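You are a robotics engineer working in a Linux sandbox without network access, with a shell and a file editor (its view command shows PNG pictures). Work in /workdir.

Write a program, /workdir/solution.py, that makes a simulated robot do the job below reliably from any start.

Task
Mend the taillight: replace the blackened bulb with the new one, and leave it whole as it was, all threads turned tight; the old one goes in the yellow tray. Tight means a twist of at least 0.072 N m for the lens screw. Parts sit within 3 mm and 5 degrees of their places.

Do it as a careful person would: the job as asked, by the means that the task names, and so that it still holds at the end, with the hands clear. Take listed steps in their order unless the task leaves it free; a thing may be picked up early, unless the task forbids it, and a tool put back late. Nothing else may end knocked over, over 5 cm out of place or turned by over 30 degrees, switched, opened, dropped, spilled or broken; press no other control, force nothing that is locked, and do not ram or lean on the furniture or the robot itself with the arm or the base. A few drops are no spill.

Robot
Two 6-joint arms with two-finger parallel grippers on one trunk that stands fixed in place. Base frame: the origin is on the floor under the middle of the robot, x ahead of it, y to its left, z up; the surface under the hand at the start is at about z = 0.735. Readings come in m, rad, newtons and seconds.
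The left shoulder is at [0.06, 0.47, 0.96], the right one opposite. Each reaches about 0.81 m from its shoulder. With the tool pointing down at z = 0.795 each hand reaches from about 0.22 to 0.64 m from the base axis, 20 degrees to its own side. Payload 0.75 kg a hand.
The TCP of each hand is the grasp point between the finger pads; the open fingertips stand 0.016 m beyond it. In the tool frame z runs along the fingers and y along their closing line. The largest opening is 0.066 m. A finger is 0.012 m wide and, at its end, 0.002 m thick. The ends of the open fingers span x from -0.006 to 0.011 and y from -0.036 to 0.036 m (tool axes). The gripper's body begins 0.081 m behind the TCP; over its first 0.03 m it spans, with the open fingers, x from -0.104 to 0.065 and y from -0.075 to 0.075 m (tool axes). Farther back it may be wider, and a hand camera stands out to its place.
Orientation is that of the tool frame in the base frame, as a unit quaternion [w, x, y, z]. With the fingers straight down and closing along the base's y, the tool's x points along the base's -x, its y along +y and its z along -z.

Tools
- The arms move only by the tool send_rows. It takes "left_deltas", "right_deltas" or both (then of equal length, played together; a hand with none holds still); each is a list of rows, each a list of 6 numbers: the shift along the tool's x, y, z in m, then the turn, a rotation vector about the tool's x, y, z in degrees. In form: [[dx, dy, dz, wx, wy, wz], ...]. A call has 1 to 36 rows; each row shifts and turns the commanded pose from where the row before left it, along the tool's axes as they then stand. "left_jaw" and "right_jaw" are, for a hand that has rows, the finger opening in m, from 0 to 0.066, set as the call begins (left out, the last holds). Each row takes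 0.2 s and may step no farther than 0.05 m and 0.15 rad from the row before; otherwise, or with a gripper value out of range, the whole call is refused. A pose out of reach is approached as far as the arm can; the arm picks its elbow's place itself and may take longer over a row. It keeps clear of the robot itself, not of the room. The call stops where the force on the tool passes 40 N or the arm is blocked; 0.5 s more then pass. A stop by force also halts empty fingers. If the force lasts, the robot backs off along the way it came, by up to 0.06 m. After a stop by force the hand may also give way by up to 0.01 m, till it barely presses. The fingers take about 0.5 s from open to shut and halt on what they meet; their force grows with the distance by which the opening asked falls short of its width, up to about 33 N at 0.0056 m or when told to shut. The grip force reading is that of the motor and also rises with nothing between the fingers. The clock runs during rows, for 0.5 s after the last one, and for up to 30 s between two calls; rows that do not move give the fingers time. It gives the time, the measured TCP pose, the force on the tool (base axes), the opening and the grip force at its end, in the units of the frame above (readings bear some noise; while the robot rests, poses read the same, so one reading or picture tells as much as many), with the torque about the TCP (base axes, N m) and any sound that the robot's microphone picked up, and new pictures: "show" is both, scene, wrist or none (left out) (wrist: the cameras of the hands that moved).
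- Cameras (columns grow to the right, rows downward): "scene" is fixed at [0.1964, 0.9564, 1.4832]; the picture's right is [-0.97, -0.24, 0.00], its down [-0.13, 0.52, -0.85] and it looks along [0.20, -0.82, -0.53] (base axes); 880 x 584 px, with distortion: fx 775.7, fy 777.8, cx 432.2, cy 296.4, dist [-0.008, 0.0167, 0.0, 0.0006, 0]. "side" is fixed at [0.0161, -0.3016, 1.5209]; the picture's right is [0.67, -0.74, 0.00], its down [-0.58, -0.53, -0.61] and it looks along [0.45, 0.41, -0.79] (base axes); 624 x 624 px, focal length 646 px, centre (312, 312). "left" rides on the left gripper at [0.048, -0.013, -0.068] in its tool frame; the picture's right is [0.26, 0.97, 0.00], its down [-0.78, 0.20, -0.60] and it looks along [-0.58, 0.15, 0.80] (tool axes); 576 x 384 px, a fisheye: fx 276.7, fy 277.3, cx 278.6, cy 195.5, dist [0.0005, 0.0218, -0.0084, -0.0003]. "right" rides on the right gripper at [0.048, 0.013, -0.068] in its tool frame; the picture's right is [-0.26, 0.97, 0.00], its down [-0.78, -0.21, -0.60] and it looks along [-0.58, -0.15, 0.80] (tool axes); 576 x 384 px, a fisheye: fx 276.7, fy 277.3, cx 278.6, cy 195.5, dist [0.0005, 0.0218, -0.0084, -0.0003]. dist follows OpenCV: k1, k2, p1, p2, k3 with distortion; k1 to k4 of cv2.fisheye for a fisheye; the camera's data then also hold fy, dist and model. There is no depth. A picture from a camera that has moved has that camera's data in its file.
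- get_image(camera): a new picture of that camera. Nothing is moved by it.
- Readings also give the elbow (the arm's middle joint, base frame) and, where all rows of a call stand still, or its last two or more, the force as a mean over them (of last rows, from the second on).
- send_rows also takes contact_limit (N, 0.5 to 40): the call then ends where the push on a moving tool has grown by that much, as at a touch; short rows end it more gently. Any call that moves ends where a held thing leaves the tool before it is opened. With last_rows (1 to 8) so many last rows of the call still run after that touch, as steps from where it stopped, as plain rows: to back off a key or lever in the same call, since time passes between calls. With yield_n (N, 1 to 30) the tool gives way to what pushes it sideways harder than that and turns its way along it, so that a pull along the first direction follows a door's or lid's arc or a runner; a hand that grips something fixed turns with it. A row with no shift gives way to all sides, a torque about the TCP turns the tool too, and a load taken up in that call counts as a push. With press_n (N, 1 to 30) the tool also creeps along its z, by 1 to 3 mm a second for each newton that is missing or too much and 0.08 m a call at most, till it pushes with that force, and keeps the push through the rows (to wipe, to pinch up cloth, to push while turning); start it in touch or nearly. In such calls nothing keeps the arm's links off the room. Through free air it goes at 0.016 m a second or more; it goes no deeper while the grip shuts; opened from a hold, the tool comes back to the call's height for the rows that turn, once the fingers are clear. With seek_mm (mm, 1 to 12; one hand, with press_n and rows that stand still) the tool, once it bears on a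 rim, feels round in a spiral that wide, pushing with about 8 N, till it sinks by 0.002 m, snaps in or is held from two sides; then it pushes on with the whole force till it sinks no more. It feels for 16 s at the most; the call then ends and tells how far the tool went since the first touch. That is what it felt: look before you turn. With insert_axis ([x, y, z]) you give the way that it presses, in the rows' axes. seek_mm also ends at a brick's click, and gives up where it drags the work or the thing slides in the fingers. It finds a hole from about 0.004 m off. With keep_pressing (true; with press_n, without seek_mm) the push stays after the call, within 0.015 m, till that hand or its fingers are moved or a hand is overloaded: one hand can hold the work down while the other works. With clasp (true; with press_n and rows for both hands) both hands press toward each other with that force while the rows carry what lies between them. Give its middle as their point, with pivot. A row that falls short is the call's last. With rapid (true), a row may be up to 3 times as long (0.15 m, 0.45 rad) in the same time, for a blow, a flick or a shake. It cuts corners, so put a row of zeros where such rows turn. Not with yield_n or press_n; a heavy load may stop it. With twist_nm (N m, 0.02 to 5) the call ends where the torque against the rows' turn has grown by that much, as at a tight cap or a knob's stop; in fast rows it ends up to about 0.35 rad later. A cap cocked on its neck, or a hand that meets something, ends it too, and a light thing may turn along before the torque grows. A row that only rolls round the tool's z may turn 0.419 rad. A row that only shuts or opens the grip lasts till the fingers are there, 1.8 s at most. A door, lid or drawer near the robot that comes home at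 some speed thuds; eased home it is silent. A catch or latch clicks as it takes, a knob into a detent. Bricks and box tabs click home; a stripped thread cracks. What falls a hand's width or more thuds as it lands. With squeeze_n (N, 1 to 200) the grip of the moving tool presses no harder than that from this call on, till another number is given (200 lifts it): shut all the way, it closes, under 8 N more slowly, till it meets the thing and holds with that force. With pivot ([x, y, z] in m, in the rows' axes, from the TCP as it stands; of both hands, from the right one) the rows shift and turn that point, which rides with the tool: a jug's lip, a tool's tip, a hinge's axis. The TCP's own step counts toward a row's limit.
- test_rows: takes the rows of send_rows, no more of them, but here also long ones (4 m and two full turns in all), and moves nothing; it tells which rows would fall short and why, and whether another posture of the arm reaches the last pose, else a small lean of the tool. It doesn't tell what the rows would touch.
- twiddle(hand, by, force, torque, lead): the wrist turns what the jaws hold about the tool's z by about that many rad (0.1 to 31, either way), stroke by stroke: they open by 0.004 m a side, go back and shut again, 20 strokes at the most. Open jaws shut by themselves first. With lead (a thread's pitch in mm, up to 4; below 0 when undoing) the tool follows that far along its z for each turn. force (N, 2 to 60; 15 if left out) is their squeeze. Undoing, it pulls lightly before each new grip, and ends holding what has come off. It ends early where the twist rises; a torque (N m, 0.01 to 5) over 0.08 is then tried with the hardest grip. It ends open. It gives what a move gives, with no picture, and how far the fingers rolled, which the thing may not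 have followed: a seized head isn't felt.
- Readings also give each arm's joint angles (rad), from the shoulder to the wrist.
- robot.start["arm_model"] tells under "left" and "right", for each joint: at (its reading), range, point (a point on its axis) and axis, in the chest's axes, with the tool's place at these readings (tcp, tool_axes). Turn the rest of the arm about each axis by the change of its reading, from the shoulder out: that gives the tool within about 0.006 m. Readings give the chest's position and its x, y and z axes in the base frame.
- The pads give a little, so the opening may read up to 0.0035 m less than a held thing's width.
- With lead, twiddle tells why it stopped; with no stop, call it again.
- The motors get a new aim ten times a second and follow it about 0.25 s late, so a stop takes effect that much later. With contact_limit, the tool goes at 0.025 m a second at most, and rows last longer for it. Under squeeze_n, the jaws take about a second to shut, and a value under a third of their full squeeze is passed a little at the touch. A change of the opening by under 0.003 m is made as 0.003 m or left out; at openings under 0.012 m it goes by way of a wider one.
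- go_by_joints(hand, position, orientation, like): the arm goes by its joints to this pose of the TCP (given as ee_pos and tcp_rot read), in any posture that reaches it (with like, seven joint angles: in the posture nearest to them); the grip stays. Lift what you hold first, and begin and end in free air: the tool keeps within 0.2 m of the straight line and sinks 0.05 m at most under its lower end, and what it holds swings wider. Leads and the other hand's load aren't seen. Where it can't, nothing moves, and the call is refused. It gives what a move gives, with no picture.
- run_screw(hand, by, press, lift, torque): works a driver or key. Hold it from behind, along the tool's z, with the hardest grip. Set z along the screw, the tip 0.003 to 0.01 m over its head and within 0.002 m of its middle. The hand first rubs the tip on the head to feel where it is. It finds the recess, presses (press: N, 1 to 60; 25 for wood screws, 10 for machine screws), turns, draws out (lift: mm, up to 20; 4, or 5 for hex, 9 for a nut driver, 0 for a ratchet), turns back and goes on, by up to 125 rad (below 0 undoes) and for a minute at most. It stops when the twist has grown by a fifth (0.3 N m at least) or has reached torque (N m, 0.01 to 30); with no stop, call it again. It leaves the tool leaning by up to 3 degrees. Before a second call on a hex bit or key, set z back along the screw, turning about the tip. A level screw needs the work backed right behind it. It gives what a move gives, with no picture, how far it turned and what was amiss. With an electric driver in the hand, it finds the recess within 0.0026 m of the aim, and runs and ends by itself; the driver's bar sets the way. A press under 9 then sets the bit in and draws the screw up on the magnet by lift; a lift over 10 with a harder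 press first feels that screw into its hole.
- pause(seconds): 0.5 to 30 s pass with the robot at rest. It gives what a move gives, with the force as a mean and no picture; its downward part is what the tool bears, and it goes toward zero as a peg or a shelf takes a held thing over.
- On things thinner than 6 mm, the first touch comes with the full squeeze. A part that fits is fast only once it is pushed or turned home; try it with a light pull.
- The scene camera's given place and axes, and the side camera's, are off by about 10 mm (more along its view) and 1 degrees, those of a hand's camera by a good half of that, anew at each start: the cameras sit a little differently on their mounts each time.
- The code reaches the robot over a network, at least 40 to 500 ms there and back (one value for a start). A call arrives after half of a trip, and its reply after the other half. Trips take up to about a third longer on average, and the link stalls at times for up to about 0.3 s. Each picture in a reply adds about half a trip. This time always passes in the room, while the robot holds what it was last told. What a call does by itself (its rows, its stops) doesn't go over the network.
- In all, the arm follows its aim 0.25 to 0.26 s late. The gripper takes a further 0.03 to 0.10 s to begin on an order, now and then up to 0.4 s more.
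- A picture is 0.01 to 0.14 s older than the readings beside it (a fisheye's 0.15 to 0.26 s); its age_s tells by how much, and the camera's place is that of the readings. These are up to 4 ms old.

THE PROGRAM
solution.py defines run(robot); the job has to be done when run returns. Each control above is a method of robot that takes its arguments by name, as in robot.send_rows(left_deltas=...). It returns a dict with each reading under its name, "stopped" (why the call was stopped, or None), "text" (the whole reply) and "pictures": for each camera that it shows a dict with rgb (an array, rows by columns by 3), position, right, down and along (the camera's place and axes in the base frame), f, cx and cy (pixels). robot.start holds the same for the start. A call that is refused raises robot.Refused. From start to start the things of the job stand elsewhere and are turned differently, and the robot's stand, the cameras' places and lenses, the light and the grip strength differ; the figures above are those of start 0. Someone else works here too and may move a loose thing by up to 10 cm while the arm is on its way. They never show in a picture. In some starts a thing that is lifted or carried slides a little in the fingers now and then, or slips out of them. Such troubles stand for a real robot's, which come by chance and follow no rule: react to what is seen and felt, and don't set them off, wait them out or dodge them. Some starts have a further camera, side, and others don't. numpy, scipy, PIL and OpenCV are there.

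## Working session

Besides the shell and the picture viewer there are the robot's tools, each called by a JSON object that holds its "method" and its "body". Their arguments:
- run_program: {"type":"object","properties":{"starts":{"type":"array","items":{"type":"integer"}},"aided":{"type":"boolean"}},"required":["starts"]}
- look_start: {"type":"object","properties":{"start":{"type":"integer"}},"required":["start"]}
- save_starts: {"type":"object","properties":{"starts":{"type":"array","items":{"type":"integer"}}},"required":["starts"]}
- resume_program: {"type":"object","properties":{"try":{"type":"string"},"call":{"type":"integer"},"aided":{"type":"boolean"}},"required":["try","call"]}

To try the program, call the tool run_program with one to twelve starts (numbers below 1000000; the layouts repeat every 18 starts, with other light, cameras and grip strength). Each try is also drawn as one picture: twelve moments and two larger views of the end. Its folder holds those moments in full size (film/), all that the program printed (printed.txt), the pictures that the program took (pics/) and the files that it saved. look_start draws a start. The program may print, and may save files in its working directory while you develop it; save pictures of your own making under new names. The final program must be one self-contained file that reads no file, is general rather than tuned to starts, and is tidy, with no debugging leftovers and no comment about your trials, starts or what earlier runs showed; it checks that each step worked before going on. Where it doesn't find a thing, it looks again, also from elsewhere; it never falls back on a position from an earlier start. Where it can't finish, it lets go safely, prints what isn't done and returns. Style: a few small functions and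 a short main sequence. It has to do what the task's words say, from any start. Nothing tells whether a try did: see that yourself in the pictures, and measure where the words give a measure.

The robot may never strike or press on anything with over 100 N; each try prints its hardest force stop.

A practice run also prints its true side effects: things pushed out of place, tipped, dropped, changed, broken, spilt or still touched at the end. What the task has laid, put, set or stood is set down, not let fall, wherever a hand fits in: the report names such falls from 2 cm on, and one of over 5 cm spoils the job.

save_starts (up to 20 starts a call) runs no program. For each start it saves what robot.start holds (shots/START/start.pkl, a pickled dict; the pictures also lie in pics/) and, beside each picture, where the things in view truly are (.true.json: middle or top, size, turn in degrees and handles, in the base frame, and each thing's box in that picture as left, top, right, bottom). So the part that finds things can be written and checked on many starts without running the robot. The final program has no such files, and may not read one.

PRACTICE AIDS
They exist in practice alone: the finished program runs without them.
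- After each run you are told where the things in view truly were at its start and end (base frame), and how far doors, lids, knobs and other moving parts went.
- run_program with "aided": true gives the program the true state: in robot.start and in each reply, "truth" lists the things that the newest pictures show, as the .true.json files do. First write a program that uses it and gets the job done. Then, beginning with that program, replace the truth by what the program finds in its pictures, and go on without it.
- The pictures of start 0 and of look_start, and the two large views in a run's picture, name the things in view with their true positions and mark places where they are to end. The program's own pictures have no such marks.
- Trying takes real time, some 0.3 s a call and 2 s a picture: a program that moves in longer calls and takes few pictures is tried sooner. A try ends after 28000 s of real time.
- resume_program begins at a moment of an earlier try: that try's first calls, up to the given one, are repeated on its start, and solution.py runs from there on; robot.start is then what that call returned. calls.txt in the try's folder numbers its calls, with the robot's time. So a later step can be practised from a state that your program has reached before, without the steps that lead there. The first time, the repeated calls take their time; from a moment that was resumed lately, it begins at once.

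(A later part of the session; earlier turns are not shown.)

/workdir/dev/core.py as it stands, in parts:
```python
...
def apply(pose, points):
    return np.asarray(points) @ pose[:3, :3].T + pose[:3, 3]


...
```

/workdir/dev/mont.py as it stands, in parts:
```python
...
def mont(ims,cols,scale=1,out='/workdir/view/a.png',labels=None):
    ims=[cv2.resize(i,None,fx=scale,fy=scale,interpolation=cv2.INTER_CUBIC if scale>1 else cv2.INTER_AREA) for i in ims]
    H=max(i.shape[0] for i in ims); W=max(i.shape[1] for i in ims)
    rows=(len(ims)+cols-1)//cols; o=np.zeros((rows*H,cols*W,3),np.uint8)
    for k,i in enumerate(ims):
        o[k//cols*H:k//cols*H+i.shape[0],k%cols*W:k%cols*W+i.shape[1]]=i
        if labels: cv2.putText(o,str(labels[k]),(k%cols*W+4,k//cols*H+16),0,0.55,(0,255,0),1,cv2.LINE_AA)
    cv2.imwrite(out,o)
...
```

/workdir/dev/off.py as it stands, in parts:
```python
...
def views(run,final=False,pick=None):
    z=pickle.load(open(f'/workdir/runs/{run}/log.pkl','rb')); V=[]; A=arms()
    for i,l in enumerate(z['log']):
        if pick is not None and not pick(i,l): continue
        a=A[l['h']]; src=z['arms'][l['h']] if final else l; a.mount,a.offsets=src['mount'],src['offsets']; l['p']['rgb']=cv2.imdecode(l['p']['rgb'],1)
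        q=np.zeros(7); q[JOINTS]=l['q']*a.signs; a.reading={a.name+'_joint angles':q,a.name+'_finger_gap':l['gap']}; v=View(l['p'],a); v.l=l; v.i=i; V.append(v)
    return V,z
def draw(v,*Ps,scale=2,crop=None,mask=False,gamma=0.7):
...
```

```bash
cd /workdir/dev; cat vision.py
```

```text
# ---------------------------------------------------------------- pictures

BRIGHTER, WARMER = np.array([0.6, 0.6, 0.6]), np.array([1.2, 0.3, -1.5])
SPOKES = np.array([[np.cos(a), np.sin(a)] for a in np.arange(24) * np.pi / 12])
PITCH = 0.0015
MAP = np.stack(np.meshgrid(np.arange(0.14, 0.6, PITCH), np.arange(-0.46, 0.46, PITCH), 0.0), -1)[:, :, 0]
FINGER_PARTS = [
    [[-0.0012, 0, TIP], [0.0086, 0, TIP], [0.0086, 0.0021, TIP], [0.018, 0.02, -0.028], [-0.022, 0.005, -0.044],
     [0.018, 0.004, -0.044]],
    [[0.02, 0.003, -0.03], [0.02, 0.022, -0.024], [0.02, 0.036, -0.03], [0.02, 0.042, -0.05], [0.02, 0.06, -0.075],
     [-0.03, 0.0, -0.08], [-0.02, 0.003, -0.04]]]


class View:
    """A picture of a hand's fisheye camera with the pose that it was taken from."""

    def __init__(self, picture, arm):
        self.joints, self.tool, self.gap = arm.angles(), arm.pose(), arm.gap()
        self.camera = self.tool @ arm.mount
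        self.focal, self.centre = np.array([picture["f"], picture["fy"]]), np.array([picture["cx"], picture["cy"]])
        self.lens = np.r_[picture["dist"][3::-1], 1]
        self.rgb = gaussian_filter(picture["rgb"].astype(float), (0.7, 0.7, 0))
        self.clear = self.without_fingers()

    def without_fingers(self):
        """Mask of what the fingers and the lens's dark corners leave free."""
        free = np.zeros(self.rgb.shape[:2], np.uint8)
        cv2.circle(free, self.centre.astype(int), 296, 1, -1)
        free[[0, -1]] = free[:, [0, -1]] = 0
        for side in (-1, 1):
            for part in FINGER_PARTS:
                corners = self.pixels(apply(self.tool, (np.array(part) + self.gap / 2 * Y) * [1, side, 1]))
                cv2.fillConvexPoly(free, cv2.convexHull(np.int32(corners)), 0)
        return cv2.erode(free, np.ones((7, 7))).astype(float)

    def pixels(self, points, camera=None):
        local = apply(inv(self.camera if camera is None else camera), points)
        radius = norm(local[..., :2], axis=-1, keepdims=True) + 1e-12
        angle = np.arctan2(radius, local[..., 2:])
        return local[..., :2] / radius * angle * np.polyval(self.lens, angle ** 2) * self.focal + self.centre

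    def rays(self, pixels):
        plane = (np.asarray(pixels) - self.centre) / self.focal
        angle = radius = norm(plane, axis=-1, keepdims=True)
        for _ in range(8):
            angle = radius / np.polyval(self.lens, angle ** 2)
        return np.concatenate([unit(plane) * np.sin(angle), np.cos(angle)], -1) @ self.camera[:3, :3].T

    def plan(self, image, height):
        """An image of this view as a map of the bench at a height; zero where it is out of sight."""
        pixels = self.pixels(MAP + height * Z).astype(np.float32)
        return cv2.remap((image.T * self.clear.T).T, pixels, None, cv2.INTER_LINEAR)

    def slopes(self, image=None):
        """The smoothed gradient, by row, column, channel and direction."""
        smooth = gaussian_filter(self.rgb if image is None else image, (1.5, 1.5, 0))
        return np.stack([np.gradient(smooth, axis=1), np.gradient(smooth, axis=0)], -1)

    def outline(self, edges, camera=None):
        """Pixels and picture normals of edge samples."""
        ends = self.pixels(edges, camera)
        return ends[:, 0], unit(ends[:, 1] - ends[:, 0])[:, ::-1] * [-1, 1]

    def snap(self, pixels, normals, tones, reach):
        """The strongest edge of the right tone near each pixel along its normal, and a weight for it."""
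        steps = np.arange(-reach - 1, reach + 1.01, 0.5)
        colours = sample(self.rgb, pixels[:, None] + normals[:, None] * steps[:, None])
        change = strength(colours[:, 2:] - colours[:, :-2], tones[:, None])
        best, rows = change[:, 1:-1].argmax(1) + 1, np.arange(len(pixels))
        before, peak, after = (change[rows, best + k] for k in (-1, 0, 1))
        offset = steps[best + 1] + 0.25 * np.clip((before - after) / np.minimum(before - 2 * peak + after, -1e-9), -1, 1)
        return pixels + normals * offset[:, None], np.clip(peak / 10, 0, 1) * (peak >= before) * (peak >= after)


def strength(change, tones):
    """How much of a change of colour goes the way of the tone; with no tone, any change counts."""
    return np.where(tones.any(-1), (change * tones).sum(-1), norm(change, axis=-1))


def sample(image, pixels):
    """Interpolated values of a picture."""
    if image.ndim == 3:
        return np.stack([sample(image[..., c], pixels) for c in range(image.shape[2])], -1)
    return map_coordinates(image, [pixels[..., 1], pixels[..., 0]], order=1, mode="nearest")


def nearest(image, pixels):
    column, row = np.moveaxis(np.round(pixels).astype(int), -1, 0)
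    return image[np.clip(row, 0, image.shape[0] - 1), np.clip(column, 0, image.shape[1] - 1)]


def edges_along(points, spacing):
    """Edge samples (a point and one just beyond it) along a line of points."""
    points = np.array(points, float)
    way = np.r_[0, np.cumsum(norm(np.diff(points, axis=0), axis=1))]
    at = np.arange(spacing / 2, way[-1] - 1e-4, spacing)[:, None] + [0, 1e-4]
    return np.stack([np.interp(at, way, column) for column in points.T], -1)


def rounded(half_x, half_y, radius, height=0.0, spacing=0.004):
    """Edge samples round a level rectangle with round corners."""
    points = [[x * (half_x - radius) + radius * np.cos(a), y * (half_y - radius) + radius * np.sin(a), height]
              for k, (x, y) in enumerate([(1, 1), (-1, 1), (-1, -1), (1, -1)])
              for a in np.linspace(k, k + 1, 12) * np.pi / 2]
    return edges_along(points + points[:1], spacing)


def finger_edges(gap):
    """The outline of the two fingertips in the tool frame, with the dark side always on the same hand."""
    inner = [[-0.01, 0.0024, -0.0094], [-0.0021, 0.0002, 0.0134]]
    end = [[0.0, 0, TIP], [0.0076, 0, TIP]]
    outer = [[0.009, 0.0028, 0.0142], [0.012, 0.0087, -0.0002]]
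    one = np.vstack([edges_along(line, 0.0013) for line in (inner, end, outer)]) + gap / 2 * Y
    return np.vstack([one * [1, -1, 1], one[:, ::-1]])


def fit_mount(mount, views):
    """Where the camera truly sits on the hand, from the fingertips in these views."""
    def moved(change):
        return frame(change[:3]) @ mount @ frame(turn=change[3:])

    def errors(change):
        return np.concatenate([weight * ((view.pixels(points, moved(change)) - seen) * normals).sum(1) / 0.3
                               for view, points, normals, seen, weight in matches] + [change / 0.007])

    span = np.arange(-0.018, 0.0181, 0.001)
    shifts, score = grid(span, span, span[::2]), 0
    for view in views[:4]:
        pixels, normals = view.outline(finger_edges(view.gap), mount)
        slopes = view.slopes(np.log(view.rgb.max(2, keepdims=True) + 10))[:, :, 0]
        found = nearest(slopes, view.pixels(finger_edges(view.gap)[:, 0] - shifts[:, None], mount))
        score = score + np.clip((found * normals).sum(-1), -0.03, 0.1).sum(1)
    change = np.r_[shifts[np.argmax(score)], 0, 0, 0]
    for reach in (4, 3, 2, 2):
        matches = []
        for view in views:
            edges = finger_edges(view.gap)
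            pixels, normals = view.outline(edges, moved(change))
            matches.append((view, edges[:, 0], normals, *view.snap(pixels, normals, BRIGHTER[None], reach)))
        change = least_squares(errors, change, loss="cauchy", x_scale=[1e-3] * 3 + [1e-2] * 3).x
    weights = np.concatenate([match[4] for match in matches])
    return moved(change), np.mean((np.abs(errors(change)[:-6]) < 2) & (weights > 0.3))


def search(view, shape, pose, width, turn):
    """The pose within a width and a turn of the given one at which a shape's edges show best."""
    slopes, best = view.slopes() * view.clear[..., None, None], (-1, pose)
    span = np.linspace(-width, width, 2 * int(min(width / 0.001, 16)) + 1)
    shifts = grid(span, span, [0])
    for rise, yaw in grid(np.linspace(-1, 1, 5) * min(width / 2, 0.015), np.arange(-turn, turn + 0.001, 0.035)):
        trial = pose @ frame(rise * Z, yaw * Z)
        edges, tones = apply(trial, shape[0][::2]), shape[1][::2]
        found = nearest(slopes, view.pixels(edges[:, 0] + (shifts @ trial[:3, :3].T)[:, None]))
        score = np.clip(strength((found * view.outline(edges)[1][:, None]).sum(-1), tones), 0, 10).sum(1)
        if score.max() > best[0]:
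            best = score.max(), trial @ frame(shifts[score.argmax()])
    return best[1]


def fit(views, shape, pose, tilt=0.02, rise=0.004):
    """Refine a thing's pose on its edges. Gives the pose and the share of the edges in sight that agree."""
    (edges, tones), change, spread = shape, np.zeros(6), np.array([0.02, 0.02, rise, tilt, tilt, 0.1]) / 3

    def errors(change):
        trial = pose @ frame(change[:3], change[3:])
        return np.concatenate([weight * ((view.pixels(apply(trial, points)) - seen) * normals).sum(1) / 0.4
                               for view, points, normals, seen, weight in matches] + [change / spread])

    for reach in (5, 3, 2, 2):
        trial, matches = pose @ frame(change[:3], change[3:]), []
        for view in views:
            pixels, normals = view.outline(apply(trial, edges))
            seen = nearest(view.clear, pixels) > 0
            snapped = view.snap(pixels[seen], normals[seen], tones[seen], reach)
            matches.append((view, edges[seen, 0], normals[seen], *snapped))
        change = least_squares(errors, change, loss="soft_l1", x_scale=[1e-3] * 3 + [1e-2] * 3).x
    weights = np.concatenate([match[4] for match in matches])
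    agreeing = np.sum((np.abs(errors(change)[:-6]) < 2) & (weights > 0.3))
    return pose @ frame(change[:3], change[3:]), agreeing / max(len(weights), 25)


def disc(view, image, point, radius, width):
    """The ray to the middle of a round spot that is darker in this image than its ground, and its contrast."""
    along = unit(point - view.camera[:3, 3])
    across = unit(np.cross(view.camera[:3, 1], along))
    plane, pitch = np.array([across, np.cross(along, across)]), radius / 16
    span = np.arange(-width, width, 2 * pitch)
    centres = grid(span, span)

    def at(places):
        return sample(image, view.pixels(point + places @ plane))

    steps = at(centres[:, None] + 1.25 * radius * SPOKES) - at(centres[:, None] + 0.75 * radius * SPOKES)
    contrast = np.sort(steps, axis=1)[:, :16].mean(1)
    circle = np.r_[centres[contrast.argmax()], radius]
    for _ in range(3):
        radii = circle[2] + np.linspace(-0.3, 0.3, 25) * radius
        rise = np.clip(np.gradient(at(circle[:2] + SPOKES[:, None] * radii[:, None]), axis=1), 0, None) ** 3 + 1e-12
        rim = circle[:2] + SPOKES * ((rise * radii).sum(1) / rise.sum(1))[:, None]
        circle = least_squares(lambda c: (norm(rim - c[:2], axis=1) - c[2]) / pitch, circle, loss="soft_l1", x_scale=1e-3).x
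    return unit(point + circle[:2] @ plane - view.camera[:3, 3]), contrast.max()


def crossing(views, rays):
    """The point nearest to the rays of these views, and by how much they miss it."""
    parts = [(np.eye(3) - np.outer(ray, ray), view.camera[:3, 3]) for view, ray in zip(views, rays)]
    point = np.linalg.solve(sum(p for p, _ in parts), sum(p @ origin for p, origin in parts))
    return point, max(norm(p @ (point - origin)) for p, origin in parts)


def brightness(rgb):
    return np.log(rgb.max(-1) + 8)


def redness(rgb):
    """High on the red lens, low on yellow and brass, about zero on all else."""
    return np.log(rgb + 8) @ [1, -2, 1]


def ring(plan, radius):
    """For each cell of a map, the values of twelve cells round it, sorted."""
    shifts = np.round(radius / PITCH * SPOKES[::2]).astype(int)
    return np.sort([np.roll(plan, shift, (0, 1)) for shift in shifts], axis=0)


def ellipse(middle, half_x, half_y):
    angles = np.linspace(0, 2 * np.pi, 61)[:, None]
    return edges_along(middle + half_x * np.cos(angles) * X + half_y * np.sin(angles) * Y, min(0.004, 0.6 * half_y))


def shape_of(*parts):
    """Edge samples and their tones, from (edges, tone) pairs."""
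    return np.vstack([edges for edges, _ in parts]), np.vstack([[tone] * len(edges) for edges, tone in parts])


# The taillight's frame has its origin in the middle of the seated lens's top, x along it and the tab on -y.
SCREWS = (-0.046, 0.046)
PLATE, TAB = rounded(0.071, 0.0335, 0.017, -0.0382), rounded(0.0346, 0.0467, 0.0068, -0.0474)
LENS = shape_of((rounded(0.0649, 0.0279, 0.0115), 0 * X))
BODY = shape_of((PLATE[(PLATE[:, 0, 1] > -0.032) | (np.abs(PLATE[:, 0, 0]) > 0.039)], WARMER),
                (TAB[TAB[:, 0, 1] < -0.036], WARMER), (ellipse(-0.0351 * Z, 0.035, 0.023), -BRIGHTER),
                *[(ellipse([x, 0, -0.0075], 0.0024, 0.0024), BRIGHTER) for x in SCREWS])
TABLE, BOARD, TOP = 0.735, 0.745, 0.795     # heights of the table, the board and the seated lens
HEAD, MOUTH = 0.0025, -0.035                # of a screw's head and of the socket's mouth over the lens


def see_screws(view, height=TOP):
    """The rays to the two screw heads, as pale spots in the red the right way apart; or None."""
    image = redness(view.rgb)
    red = gaussian_filter(view.plan(image, height), 0.7)
    spot = ring(red, 0.008)[1] - np.maximum(red, 0)
    found = (spot > 0.1) & (spot == maximum_filter(spot, 9))
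    points, scores = MAP[found] + height * Z, spot[found]
    pairs = np.minimum(scores, scores[:, None]) * (np.abs(norm(points - points[:, None], axis=-1) - 0.095) < 0.02)
    if not pairs.any():
        return None
    ends = sorted(points[list(np.unravel_index(pairs.argmax(), pairs.shape))], key=lambda point: -point[1])
    return np.array([disc(view, image, point, 0.0043, 0.004)[0] for point in ends])


def lens_between(view, rays):
    """The lens's pose from the rays to its screws; their spacing tells the height."""
    ends = rays / -rays[:, 2:]
    ends = view.camera[:3, 3] + ends * 0.092 / norm(ends[1] - ends[0])
    return frame(ends.mean(0) - HEAD * Z, bearing(ends[1] - ends[0]) * Z)


def largest(mask):
    labels = label(mask)[0]
    return mask & (labels == np.bincount(labels[mask], minlength=1).argmax())


def bare_ground(views):
    """Maps of the bare board and the bare table: the largest warm and cool regions without an edge."""
    seen = edges = warmth = 0
    for view in views:
        colours = gaussian_filter(view.plan(np.log(view.rgb + 8), BOARD), (1, 1, 0))
        whole = minimum_filter(view.plan(view.clear, BOARD), 9) > 0.99
        change = norm(np.gradient(colours - 0.6 * colours.mean(2, keepdims=True), axis=(0, 1)), axis=(0, 3))
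        seen, edges, warmth = seen + whole, edges + whole * (change > 0.042), warmth + whole * (colours @ (X - Z))
    things = label((seen == 0) | (edges > 0))[0]
    plain = binary_opening((things == 0) | (np.bincount(things.ravel())[things] < 120), iterations=2)
    return largest(plain & (warmth > 0)), largest(plain & (warmth < 0))


def see_bodies(view):
    """Rough poses that the open taillight may have, as a broad dark patch."""
    light = view.plan(brightness(view.rgb), BOARD + 0.012)
    dark = binary_fill_holes(binary_closing((light > 0.1) & (light < np.percentile(light[light > 0.1], 70) - 0.55), iterations=2))
    cores = label(distance_transform_edt(dark) * PITCH > 0.024)[0]
    for k in range(1, cores.max() + 1):
        middle, size, angle = cv2.minAreaRect(np.float32(MAP[cores == k][:, :2]))
        if abs(max(size) - 0.095) < 0.025 and min(size) < 0.045:
            yield frame([*middle, TOP], np.radians(angle + 90 * (size[1] > size[0])) * Z)


def see_tray(view):
    """The middle of the tray's floor, and whether its whole rim is in view; or None."""
    yellow = largest(view.plan(redness(view.rgb), 0.772) < -0.5)
    if yellow.sum() * PITCH ** 2 > 0.003:
        middle, size, _ = cv2.minAreaRect(np.float32(MAP[yellow][:, :2]))
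        return np.r_[middle, BOARD + 0.004], norm(np.sort(size) - [0.09, 0.11]) < 0.02


GLASS, STUB = 0.0115, 0.0275     # a bulb's radius, and how far its stub ends from the middle of the glass


def see_glass(view):
    """Where the new bulb's glass lies: a white spot on the board with brass beside it; or None."""
    white = gaussian_filter(view.plan(np.log(view.rgb.min(2) + 8), BOARD + GLASS), 1)
    brass = gaussian_filter(view.plan(-redness(view.rgb), BOARD + GLASS), 1)
    spot = np.minimum(white, ring(white, 0.005)[0]) - ring(white, 0.019)[-3]
    spot *= (ring(brass, 0.016)[-1] > 0.3) & (ring(brass, 0.04)[-2] < 0.3) & (brass < 0.15) & (ring(white, 0.019)[0] > 1)
    return MAP[np.unravel_index(spot.argmax(), spot.shape)] + (BOARD + GLASS) * Z if spot.max() > 0.12 else None


def stub_direction(views, glass):
    """The way from the middle of a bulb's glass to its stub, and the share of the stub that shows as brass."""
    directions = np.array([[np.cos(a) * np.cos(b), np.sin(a) * np.cos(b), np.sin(b)]
                           for a, b in grid(np.arange(0, 6.28, 0.15), np.arange(-1.5, 1.51, 0.15))])
    for _ in range(2):
        score = area = 0
        for view in views:
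            eye = view.camera[:3, 3]
            pixels = grid(np.arange(0, 576, 2), np.arange(0, 384, 2))
            off = norm(np.cross(view.rays(pixels), glass - eye), axis=1)
            pixels = pixels[(off > GLASS) & (off < 0.032) & (nearest(view.clear, pixels) > 0)]
            rays, brass = view.rays(pixels), np.clip(-nearest(redness(view.rgb), pixels) / 0.15 - 1.3, 0, 1)
            cover = 0
            for along, radius in ((0.0145, 0.0072), (0.019, 0.0058), (0.0228, 0.0055)):
                centres = glass + along * directions - eye
                gaps = np.sqrt(np.maximum((centres ** 2).sum(1)[:, None] - (centres @ rays.T) ** 2, 0))
                cover = np.maximum(cover, np.clip((radius - gaps) / 0.001 + 0.5, 0, 1))
            score, area = score + cover @ (2 * brass - 1), area + cover.sum(1)
        best, share = directions[score.argmax()], (score / np.maximum(area, 30))[score.argmax()] / 2 + 0.5
        directions = unit(best + grid(*[np.linspace(-0.15, 0.15, 11)] * 3))
    return best, share
```

```bash
cd /workdir/dev; cat dbg.py t9.py t12.py off.py v2.py mk.sh mock.py
```

```text
import pickle, sys
np.set_printoptions(precision=4,suppress=True,linewidth=200)
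LOG=[]; _look=Arm.look; STATES={}; B=[]; TRIES=2; CALLS=[0]
def look(self):
    v=_look(self); p=dict(self.reading['pictures'][self.name]); p['rgb']=cv2.imencode('.png',p['rgb'])[1]
    f=sys._getframe(1); tags=[]
    while f: tags.append(f.f_code.co_name); f=f.f_back
    LOG.append(dict(h=self.name,p=p,q=v.joints,tool=v.tool,mount=self.mount,offsets=self.offsets.copy(),truth=self.reading.get('truth'),t=self.reading['clock'],gap=v.gap,tag=tags[:7],light=getattr(B[0],'light',None))); return v
Arm.look=look
def log(*a): print(*[np.round(x,4) if isinstance(x,(float,np.floating)) else x for x in a])
def state(): return dict(arms={x.name:{k:(v.copy() if hasattr(v,'copy') else v) for k,v in x.__dict__.items() if k not in('robot','reading')} for x in B[0].arms},bench={k:v for k,v in B[0].__dict__.items() if k!='arms'})
def _rec(f):
    def g(self,*a,**k):
        try: return f(self,*a,**k)
        finally: STATES[self.reading['clock']]=state()
    return g
Arm.send=_rec(Arm.send); Arm.travel=_rec(Arm.travel)
_attempt=attempt
def attempt(step,bench,*a):
    STATES[max(arm.reading['clock'] for arm in bench.arms)]=state(); return _attempt(step,bench,*a)
def save(): pickle.dump(dict(log=LOG,states=STATES,**state()),open('log.pkl','wb'))
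def begin(robot,run=None):
    bench=SimpleNamespace(arms=[Arm(robot,'left'),Arm(robot,'right')]); B.append(bench)
    if run:
        S=pickle.load(open(f'/workdir/runs/{run}/log.pkl','rb'))['states']; t=robot.start['clock']; k=min(S,key=lambda k:abs(k-t)); print('resumed',t,k)
        for a in bench.arms: a.__dict__.update(S[k]['arms'][a.name])
        bench.__dict__.update(S[k]['bench'])
    return bench
def things(a,*names):
    d={}
    if 'truth' not in a.reading: return ''
    for c in(a.name,):
        for t in a.robot.get_image(camera=c).get('truth') or []:
            if 'centre' in t and any(n in t['name'] for n in names): d[t['name'],tuple(t['centre'])]=(t['name'][:12],t['centre'],t.get('yaw'),t.get('tilt'))
    return list(d.values())
def st(a,tag=''):
    print(tag,a.name[0],'t',a.reading['clock'],a.pose()[:3,3],'F',a.read('ft_force'),'gap',a.read('finger_gap'),[l for l in a.reading['text'].split('\n') if not l.startswith(('left','right','chest','clock'))] or '')
VERBOSE=False
def truth(a): return (a.robot.get_image(camera=a.name).get('truth') or []) if 'truth' in a.robot.start else []
def screw_truth(a,t=None):
    t=t or a.reading.get('truth') or []; p=a.pose()[:2,3]
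    s=[x for x in t if x['name']=='lens screw' and norm(np.array(x['centre'][:2])-p)<0.05]; l=[x for x in t if 'red tail' in x['name']]
    return (s[0]['centre'][2],int((s[0]['yaw']-l[0]['yaw']+180)%360-180)) if s and l else ''
def log_stroke(a,limit,rate):
    print(('!' if not 0.005<a.gap()<0.01 else 'S' if a.reading['stopped'] else 't' if limit else '.')+(str(screw_truth(a,truth(a))[1:]).strip('(,)')+' ' if rate<0.2 else ''),end='')
def bulb_truth(a,tag,held,bench):
    t={x['name']:x for x in truth(a)}; b,o=t.get('new bulb'),t.get('taillight body'); e=(a.pose()@held-bench.light@SEAT)[:3,3]
    print(' ',tag,a.reading['clock'],'est',(e*1e3).round(1),'F',a.read('ft_force'),a.gap(),b and (b['centre'],b['yaw'],b['tilt']),o and (o['centre'],o['yaw']))
def side_look(left,bench):
    for heading in(-0.45,-0.7):
        try: left.travel(down(apply(bench.light,-0.02*Z),heading,0.85)@frame([0.015,0,-0.1])); left.look(); return
        except Trouble as e: print(e)
_call=Arm.call
def call(self,*a,**k):
    try: return _call(self,*a,**k)
    finally:
        for l in self.reading['text'].split('\n'):
            if any(w in l.lower() for w in('sound','heard','click','crack','thud','microph')): print('[',self.reading['clock'],l[:90],']')
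Arm.call=call
def run(robot):
    bench=begin(robot)
    try:
        attempt(get_ready, bench)
        open_light(bench)
        attempt(discard_bulb, bench)
        try: attempt(fit_bulb, bench)
        except Trouble as e: print('TROUBLE',e)
        close_light(bench)
        for arm in bench.arms: park(arm)
    except Trouble as e: print('TROUBLE',e)
    finally: save()
def yaw(a):
    t=a.robot.get_image(camera='left').get('truth') or []; p=a.pose()[:2,3]
    s=[x for x in t if x['name']=='lens screw' and norm(np.array(x['centre'][:2])-p)<0.06]; l=[x for x in t if 'red tail' in x['name']]
    return (s[0]['yaw']-l[0]['yaw']) if s and l else np.nan
def series(arm,head,span,plan,y0,ecc=0.001,ease=2,tag=''):
    target = upright(arm, np.r_[head[:2], TOP + TIP], span[0]) @ frame(-ecc * X)
    arm.roll_to(span[0], jaw=0.018)
    arm.reach(frame(0.004 * Z) @ target, 0.001, 0.002, 6)
    lifted, pressed, eased = (arm.loaded(force, arm.joints(target) + arm.sag) for force in (-3.5, 8, ease))
    W=np.eye(6)[5]; out=[]
    for a,b,rate,twist in plan:
        arm.send(arm.towards(np.r_[lifted[:5],arm.aim[5]],0.41)*2,0.018); arm.roll_to(lifted[5]+a); arm.send([pressed+a*W]*2)
        arm.send([pressed+a*W]*4+[eased+a*W],0,squeeze_n=200); stop=''; g=arm.read('grip_force')
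        try: arm.send([*(eased+np.outer(np.linspace(a,b,int(abs(b-a)/rate)+2)[1:],W))],**({'twist_nm':twist} if twist else {}))
        except Trouble as e: stop='S' if 'tw' in str(e) or 'torque' in str(e) else str(e)[22:70]
        out.append('%s%.0f%s'%('%g:'%twist if twist else '',(yaw(arm)-y0+180)%360-180,stop)+('' if arm.gap()>0.007 else '!'))
        arm.grip(0.018)
    print(tag,' '.join(out),'G',g); arm.go(np.r_[lifted[:5],arm.aim[5]])
def run(robot):
    bench=begin(robot); L,R=bench.arms
    try:
        home,spot=attempt(get_ready,bench); attempt(carry,bench,spot); lens=hold_lens(bench)
        head,span=find_head(L,lens); y0=yaw(L); D=span[1]-span[0]; T=(0,D,0.41,None); U=(D,0,0.41,None); print('y0',y0,'D',np.degrees(D))
        series(L,head,span,[T]*4+[U,T,T,T],y0,tag='fast')
        series(L,head,span,[(1.4,0,0.41,None)]+[(0,1.6,0.05,t) for t in(0.02,0.04,0.06,0.072,0.085,0.1)],y0,tag='twist')
        series(L,head,span,[U,T]+[(0,0.9,0.1,None)]*3,y0,tag='slow')
        series(L,head,span,[U,T,T,T,T],y0,ease=8,tag='press')
        series(L,head,span,[U,T,T,T,T],y0,ease=-1,tag='light')
    except Trouble as e: print('TROUBLE',e)
    finally: save()
import sys,pickle,types; sys.path.insert(0,'/workdir/dev')
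for f in('core','vision','steps'): exec(open(f'/workdir/dev/{f}.py').read())
from mont import mont
np.set_printoptions(precision=4,suppress=True,linewidth=200)
def log(*a): print(*a)
def arms(s=0):
    rob=types.SimpleNamespace(start=pickle.load(open(f'/workdir/shots/{s}/start.pkl','rb'))); return {h:Arm(rob,h) for h in('left','right')}
def views(run,final=False,pick=None):
    z=pickle.load(open(f'/workdir/runs/{run}/log.pkl','rb')); V=[]; A=arms()
    for i,l in enumerate(z['log']):
        if pick is not None and not pick(i,l): continue
        a=A[l['h']]; src=z['arms'][l['h']] if final else l; a.mount,a.offsets=src['mount'],src['offsets']; l['p']['rgb']=cv2.imdecode(l['p']['rgb'],1)
        q=np.zeros(7); q[JOINTS]=l['q']*a.signs; a.reading={a.name+'_joint angles':q,a.name+'_finger_gap':l['gap']}; v=View(l['p'],a); v.l=l; v.i=i; V.append(v)
    return V,z
def draw(v,*Ps,scale=2,crop=None,mask=False,gamma=0.7):
    im=(255*(v.l['p']['rgb'][:,:,::-1]/255.)**gamma).astype(np.uint8)
    if mask: im[...,1][v.clear==0]//=2
    im=cv2.resize(im,None,fx=scale,fy=scale,interpolation=cv2.INTER_CUBIC); cols=[(0,255,0),(255,0,255),(255,255,0),(0,255,255),(255,128,0)]
    for k,P in enumerate(Ps):
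        for u in v.pixels(np.reshape(P,(-1,3))):
            if np.all(np.abs(u)<5000): cv2.circle(im,tuple(int(round(a)) for a in ((u+0.5)*scale-0.5)*16),18,cols[k%5],-1,cv2.LINE_AA,4)
    if crop is not None:
        c=(v.pixels(crop[0])*scale).astype(int); w,h=crop[1]; c=np.clip(c,0,np.array(im.shape[1::-1])-1); im=np.pad(im,((h,h),(w,w),(0,0)))[c[1]+h//2:c[1]+h//2+h,c[0]+w//2:c[0]+w//2+w]
    return im
def top(m): return np.ascontiguousarray(np.swapaxes(m,0,1)[::-1,::-1])
import pickle,sys
z=pickle.load(open(f'/workdir/runs/{sys.argv[1]}/log.pkl','rb')); a,b=map(float,sys.argv[2:4]); last=None
for i,l in enumerate(z['log']):
    if a<=l['t']<=b:
        s=[(x['name'][-4:],*x['centre'],x['yaw'],x['tilt']) for x in l['truth'] or [] if any(n in x['name'] for n in('lens','body'))]
        s=' '.join('%s(%.0f %.0f %.0f y%.0f t%d)'%(n,x*1e3,y*1e3,zz*1e3,yw,t) for n,x,y,zz,yw,t in sorted(s))
        if s!=last: print(i,l['t'],l['tag'][0][:9],s)
        last=s
if len(sys.argv)>4: print([x for x in z['log'][40]['truth'] if 'screw' in x['name']][:1])
#!/bin/bash
cd /workdir/dev; cat $(for f in "$@"; do echo $f.py; done) > ../solution.py; python3 -m py_compile ../solution.py
import sys,pickle,types,io,contextlib,traceback
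for f in('core','vision','steps'): exec(open(f'/workdir/dev/{f}.py').read())
from plan import things as TH
np.set_printoptions(precision=3,suppress=True,linewidth=200)
TRIES=1; VERBOSE=False
def log(*a): pass
def st(*a): pass
def things(*a): return ''
screw_truth=log_stroke=bulb_truth=side_look=things
W={}
def setq(a,q):
    r=dict(a.reading); j=np.zeros(7); j[JOINTS]=q*a.signs; r[a.name+'_joint angles']=j; r['clock']=W['t']; r['stopped']=W.pop('stop',None); a.reading=r
_send=Arm.send
def call(a,control,**k):
    rows=k.get(a.name+'_deltas')
    if 'twist_nm' in k: W['stop']='twist'
    if rows:
        for r in rows:
            roll=norm(r[:5])<1e-6
            assert norm(r[:3])<=0.05 and np.radians(norm(r[3:]))<=(0.419 if roll else 0.15),('row',r)
        W['t']+=0.2*len(rows)+0.75
    else: W['t']+=2.3
Arm.call=call
def send(a,path,jaw=None,**o):
    _send(a,path,jaw,**o); setq(a,a.aim-a.sag)
    if jaw is not None:
        fs=[f.name for f in traceback.extract_stack()]
        a.reading[a.name+'_finger_gap']=jaw or (0.008 if 'strokes' in fs else WIDTH if 'take_lens' in fs else 0.022)
Arm.send=send
_travel=Arm.travel
def travel(a,t): _travel(a,t); setq(a,a.aim-a.sag)
Arm.travel=travel
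def look(a): a.send([a.aim]*2); return types.SimpleNamespace(tool=a.pose(),rgb=np.ones((2,2,3)))
Arm.look=look
def P(t,z): return frame([*t['centre'][:2],z],np.radians(t['yaw'])*Z)
def calibrate(a,g):
    W['t']+=60; a.travel(down([0.3,0.1*a.side,0.9])); return P(T['red tail lens'],TOP)
def measure_lens(a,g,height=TOP): close_views(a,g[:3,3]); return level(g,height-0.001)
def measure_body(a,g): return g,close_views(a,g[:3,3]-0.02*Z)
def fit(v,s,p,**k): return p,1
def survey(a,pts):
    list(islice(vantages(a,pts),len(pts)+2))
    board=under(P(T['taillight parts board'],0),0.275,0.135); table=~under(P(T['taillight parts board'],0),0.285,0.145)&(MAP[...,0]>0.2)&(MAP[...,0]<0.5)
    for n,t in T.items():
        if n in('yellow tray','orange cross screwdriver','new bulb'): board&=~under(P(t,0),t['size'][0]/2+0.012,t['size'][1]/2+0.012)
    b=P(T['taillight parts board'],0); board&=apply(inv(b),MAP)[...,0]<0.05
    return board,table
def disc(*a): return Z,1
def search(v,s,p,*a): return p
def see_tray(v): return None
def socket_is_empty(a,b):
    measure_body(alone(b,a),b.light); W['e']=W.get('e',0)+1; return W['e']==2
def crossing(v,r):
    W['n']=W.get('n',0)+1; p=sys._getframe(1).f_locals['point']; fs=[f.name for f in traceback.extract_stack()]
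    return p+(-0.002+[0.004,0][(W['n']+('tighten_screw' in fs))%2])*Z,0
def find_tray(a,g): next(vantages(a,[[0.38,0.17]])); return np.r_[T['yellow tray']['centre'][:2],0.749]
STUBS={0:140,2:15,3:-145,5:15,7:-110,9:-90,11:-92,13:0,14:15,15:125,16:147,17:135,1:-20,6:-135}
def find_bulb(a):
    g=np.r_[T['new bulb']['centre'][:2],BOARD+GLASS]; close_views(a,g,rolls=(-1.5,0.3,2.1)); h=np.radians(STUBS.get(S,0))
    return frame(g)@swing(Z,np.array([np.cos(h)*.978,np.sin(h)*.978,-.208]))
def begin(robot): return SimpleNamespace(arms=[Arm(robot,'left'),Arm(robot,'right')])
def save(): pass
exec(open(f'/workdir/dev/{sys.argv[1]}.py').read())
for S in map(int,sys.argv[2:]) if sys.argv[2:] else range(18):
    T=TH(S); W.clear(); W['t']=0
    rob=types.SimpleNamespace(start=pickle.load(open(f'/workdir/shots/{S}/start.pkl','rb')),send_rows=None,go_by_joints=None,Refused=KeyError)
    o=io.StringIO()
    try:
        with contextlib.redirect_stdout(o): run(rob)
    except Exception: traceback.print_exc()
    L=o.getvalue().split('\n'); print(S,round(W['t']),[l for l in L if l.startswith(('spot','TROUBLE','Not')) or ': the' in l], T['new bulb']['yaw'],T['new bulb']['tilt'])
    if sys.argv[2:]: print([l for l in L if l.startswith('==')])
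```

```bash
cd /workdir/dev; ls ../runs | tail -8; cat > q1.py <<'E'
from off import *
ims=[]
for s in (108,100,103,109):
    V,z=views(f'051_start{s}',pick=lambda i,l:'fit_bulb' in l['tag'])
    print(s,[(v.i,v.l['h'][0],v.l['tag'][0],round(v.l['t'])) for v in V])
    W=[v for v in V if v.l['tag'][0] in('fit_bulb','side_look')][:4]
    for v in W:
        ims.append(draw(v,scale=2,crop=(apply(v.tool,[0,0,0.015]) if v.l['h']=='right' else apply(v.l['light'],-0.015*Z),(440,360))))
mont(ims,4)
E
cat mont.py; python3 q1.py; grep -n -A14 "== fit_bulb" ../runs/051_start103/printed.txt | cut -c1-220 | head -40
```

```text
050_start106
050_start107
050_start108
051_start100
051_start103
051_start105
051_start108
051_start109
import sys,cv2,numpy as np
def mont(ims,cols,scale=1,out='/workdir/view/a.png',labels=None):
    ims=[cv2.resize(i,None,fx=scale,fy=scale,interpolation=cv2.INTER_CUBIC if scale>1 else cv2.INTER_AREA) for i in ims]
    H=max(i.shape[0] for i in ims); W=max(i.shape[1] for i in ims)
    rows=(len(ims)+cols-1)//cols; o=np.zeros((rows*H,cols*W,3),np.uint8)
    for k,i in enumerate(ims):
        o[k//cols*H:k//cols*H+i.shape[0],k%cols*W:k%cols*W+i.shape[1]]=i
        if labels: cv2.putText(o,str(labels[k]),(k%cols*W+4,k//cols*H+16),0,0.55,(0,255,0),1,cv2.LINE_AA)
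    cv2.imwrite(out,o)
if __name__=='__main__':
    mont([cv2.imread(f) for f in sys.argv[3:]],int(sys.argv[1]),float(sys.argv[2]),labels=[f.split('/')[-1][:-4] for f in sys.argv[3:]])
108 [(77, 'r', 'look_at', 818), (78, 'r', 'look_at', 821), (79, 'r', 'look_at', 828), (80, 'r', 'look_at', 832), (81, 'r', 'look_at', 836), (82, 'r', 'look_at', 839), (83, 'r', 'fit_bulb', 871), (84, 'r', 'fit_bulb', 875), (85, 'l', 'side_look', 879), (86, 'r', 'fit_bulb', 884), (87, 'r', 'fit_bulb', 891), (88, 'r', 'look_at', 910), (89, 'r', 'look_at', 914)]
100 [(80, 'r', 'look_at', 798), (81, 'r', 'look_at', 801), (82, 'r', 'look_at', 808), (83, 'r', 'look_at', 812), (84, 'r', 'look_at', 815), (85, 'r', 'look_at', 819), (86, 'r', 'fit_bulb', 850), (87, 'r', 'fit_bulb', 853), (88, 'l', 'side_look', 857), (89, 'r', 'fit_bulb', 862), (90, 'r', 'fit_bulb', 872), (91, 'r', 'fit_bulb', 877), (92, 'r', 'fit_bulb', 880), (93, 'r', 'fit_bulb', 885), (94, 'r', 'fit_bulb', 891), (95, 'r', 'fit_bulb', 896), (96, 'r', 'fit_bulb', 900), (97, 'r', 'fit_bulb', 905), (98, 'r', 'fit_bulb', 911), (99, 'r', 'look_at', 931), (100, 'r', 'look_at', 934)]
103 [(78, 'r', 'look_at', 739), (79, 'r', 'look_at', 742), (80, 'r', 'look_at', 749), (81, 'r', 'look_at', 751), (82, 'r', 'look_at', 754), (83, 'r', 'look_at', 758), (84, 'r', 'look_at', 761), (85, 'r', 'look_at', 763), (86, 'r', 'look_at', 767), (87, 'r', 'look_at', 770), (88, 'r', 'look_at', 773), (89, 'r', 'look_at', 775), (90, 'r', 'look_at', 779), (91, 'r', 'look_at', 782), (92, 'r', 'look_at', 785), (93, 'r', 'fit_bulb', 812), (94, 'r', 'fit_bulb', 816), (95, 'l', 'side_look', 821), (96, 'r', 'fit_bulb', 825), (97, 'r', 'fit_bulb', 835), (98, 'r', 'fit_bulb', 840), (99, 'r', 'fit_bulb', 848), (100, 'r', 'fit_bulb', 853), (101, 'r', 'fit_bulb', 860), (102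, 'r', 'fit_bulb', 865), (103, 'r', 'fit_bulb', 869), (104, 'r', 'fit_bulb', 873), (105, 'r', 'fit_bulb', 878), (106, 'r', 'look_at', 894), (107, 'r', 'look_at', 898), (108, 'r', 'look_at', 908), (109, 'r', 'look_at', 911), (110, 'r', 'look_at', 918), (111, 'r', 'look_at', 922), (112, 'r', 'look_at', 925), (113, 'r', 'look_at', 928)]
109 [(77, 'r', 'look_at', 716), (78, 'r', 'look_at', 720), (79, 'r', 'look_at', 725), (80, 'r', 'look_at', 729), (81, 'r', 'look_at', 732), (82, 'r', 'look_at', 735), (83, 'r', 'fit_bulb', 772), (84, 'r', 'fit_bulb', 775), (85, 'l', 'side_look', 779), (86, 'r', 'fit_bulb', 782), (87, 'r', 'look_at', 804), (88, 'r', 'look_at', 807)]
48:== fit_bulb 730.5
49-body right 0.8706 [0.3463 0.0881 0.7942] 93.9106 [-0.5744 -0.2566]
50-socket [0.7163 0.7587]
51-bulb [ 0.5496 -0.0982  0.7555] 0.4256 [0.6439 0.7309 0.789 ] [ 0.9652  0.1022 -0.2407] 0.7377
52-grasp 0 0.9
53-down [-0.5541  1.1672  1.0001]
54-take right 0.0216
55-  high 811.8 est [-0.2  0.3 32.1] F [ 1.   0.8 -1.1] 0.0213 ([0.354, 0.088, 0.805], -86.0, 7) ([0.359, 0.09, 0.767], 92.0)
56-  over 816.5 est [ 0.7  0.  12.8] F [ 0.7  1.3 -0.6] 0.0213 ([0.354, 0.088, 0.785], -86.0, 7) ([0.359, 0.09, 0.767], 92.0)
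57-  down 824.7 est [2.3 3.2 7.3] F [-0.8  0.9  9. ] 0.0213 ([0.356, 0.092, 0.78], -86.0, 7) ([0.36, 0.092, 0.767], 92.0)
58-  over 835.2 est [-0.8  1.5 11.7] F [ 0.9  0.9 -1.4] 0.0216 ([0.353, 0.089, 0.784], -86.0, 6) ([0.359, 0.09, 0.767], 92.0)
59-  down 839.5 est [2.6 3.9 7.5] F [ 0.4 -0.3  8. ] 0.0216 ([0.356, 0.092, 0.78], -86.0, 7) ([0.36, 0.092, 0.767], 92.0)
60-  over 848.5 est [ 0.2 -1.9 12.6] F [ 2.5  4.4 -2.3] 0.0216 ([0.354, 0.086, 0.785], -86.0, 7) ([0.357, 0.088, 0.767], 90.0)
61-  down 852.8 est [0.9 0.2 7.5] F [-0.5 -0.3  8.6] 0.0216 ([0.355, 0.088, 0.78], -86.0, 7) ([0.358, 0.089, 0.767], 90.0)
62-  over 860.5 est [ 1.8  0.1 12.6] F [ 1.   1.3 -1.9] 0.0216 ([0.356, 0.088, 0.785], -86.0, 7) ([0.357, 0.088, 0.767], 90.0)
--
72:== fit_bulb 903.9
73-body right 0.7785 [0.3463 0.0886 0.7945] 92.0036 [-0.6466 -0.3247]
74-socket [0.7979 0.6566]
75-bulb [0.3309 0.1057 0.7639] 0.8154 [0.7539 0.6735 0.5856] [ 0.0034 -0.8994 -0.437 ] 0.6894
76-fit_bulb: the new bulb is out of reach
77-TROUBLE fit_bulb
78-== put_on_lens 934.6
79-body left 0.7778 [0.3458 0.0886 0.7938] 89.1726 [0.4722 0.2354]
80-lens left 0.8986 [0.3049 0.3505 0.7759] -89.5851 [ 0.5826 -0.0306]
81-pre left 0.8088 [ 0.3664 -0.9746  0.002 ] -0.0448
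82-take left 0.0554
83-in hand 0.9259 [ 0.1634  0.1484 -0.6595] [-0.0609 -0.3517 -0.0263]
84-set [-0.731   0.4947 -1.0991] 0.0554
85-lens left 0.9184 [0.3449 0.0895 0.794 ] -90.9263 [ 1.0169 -0.1266]
86-== tighten_screw 1008.0
```

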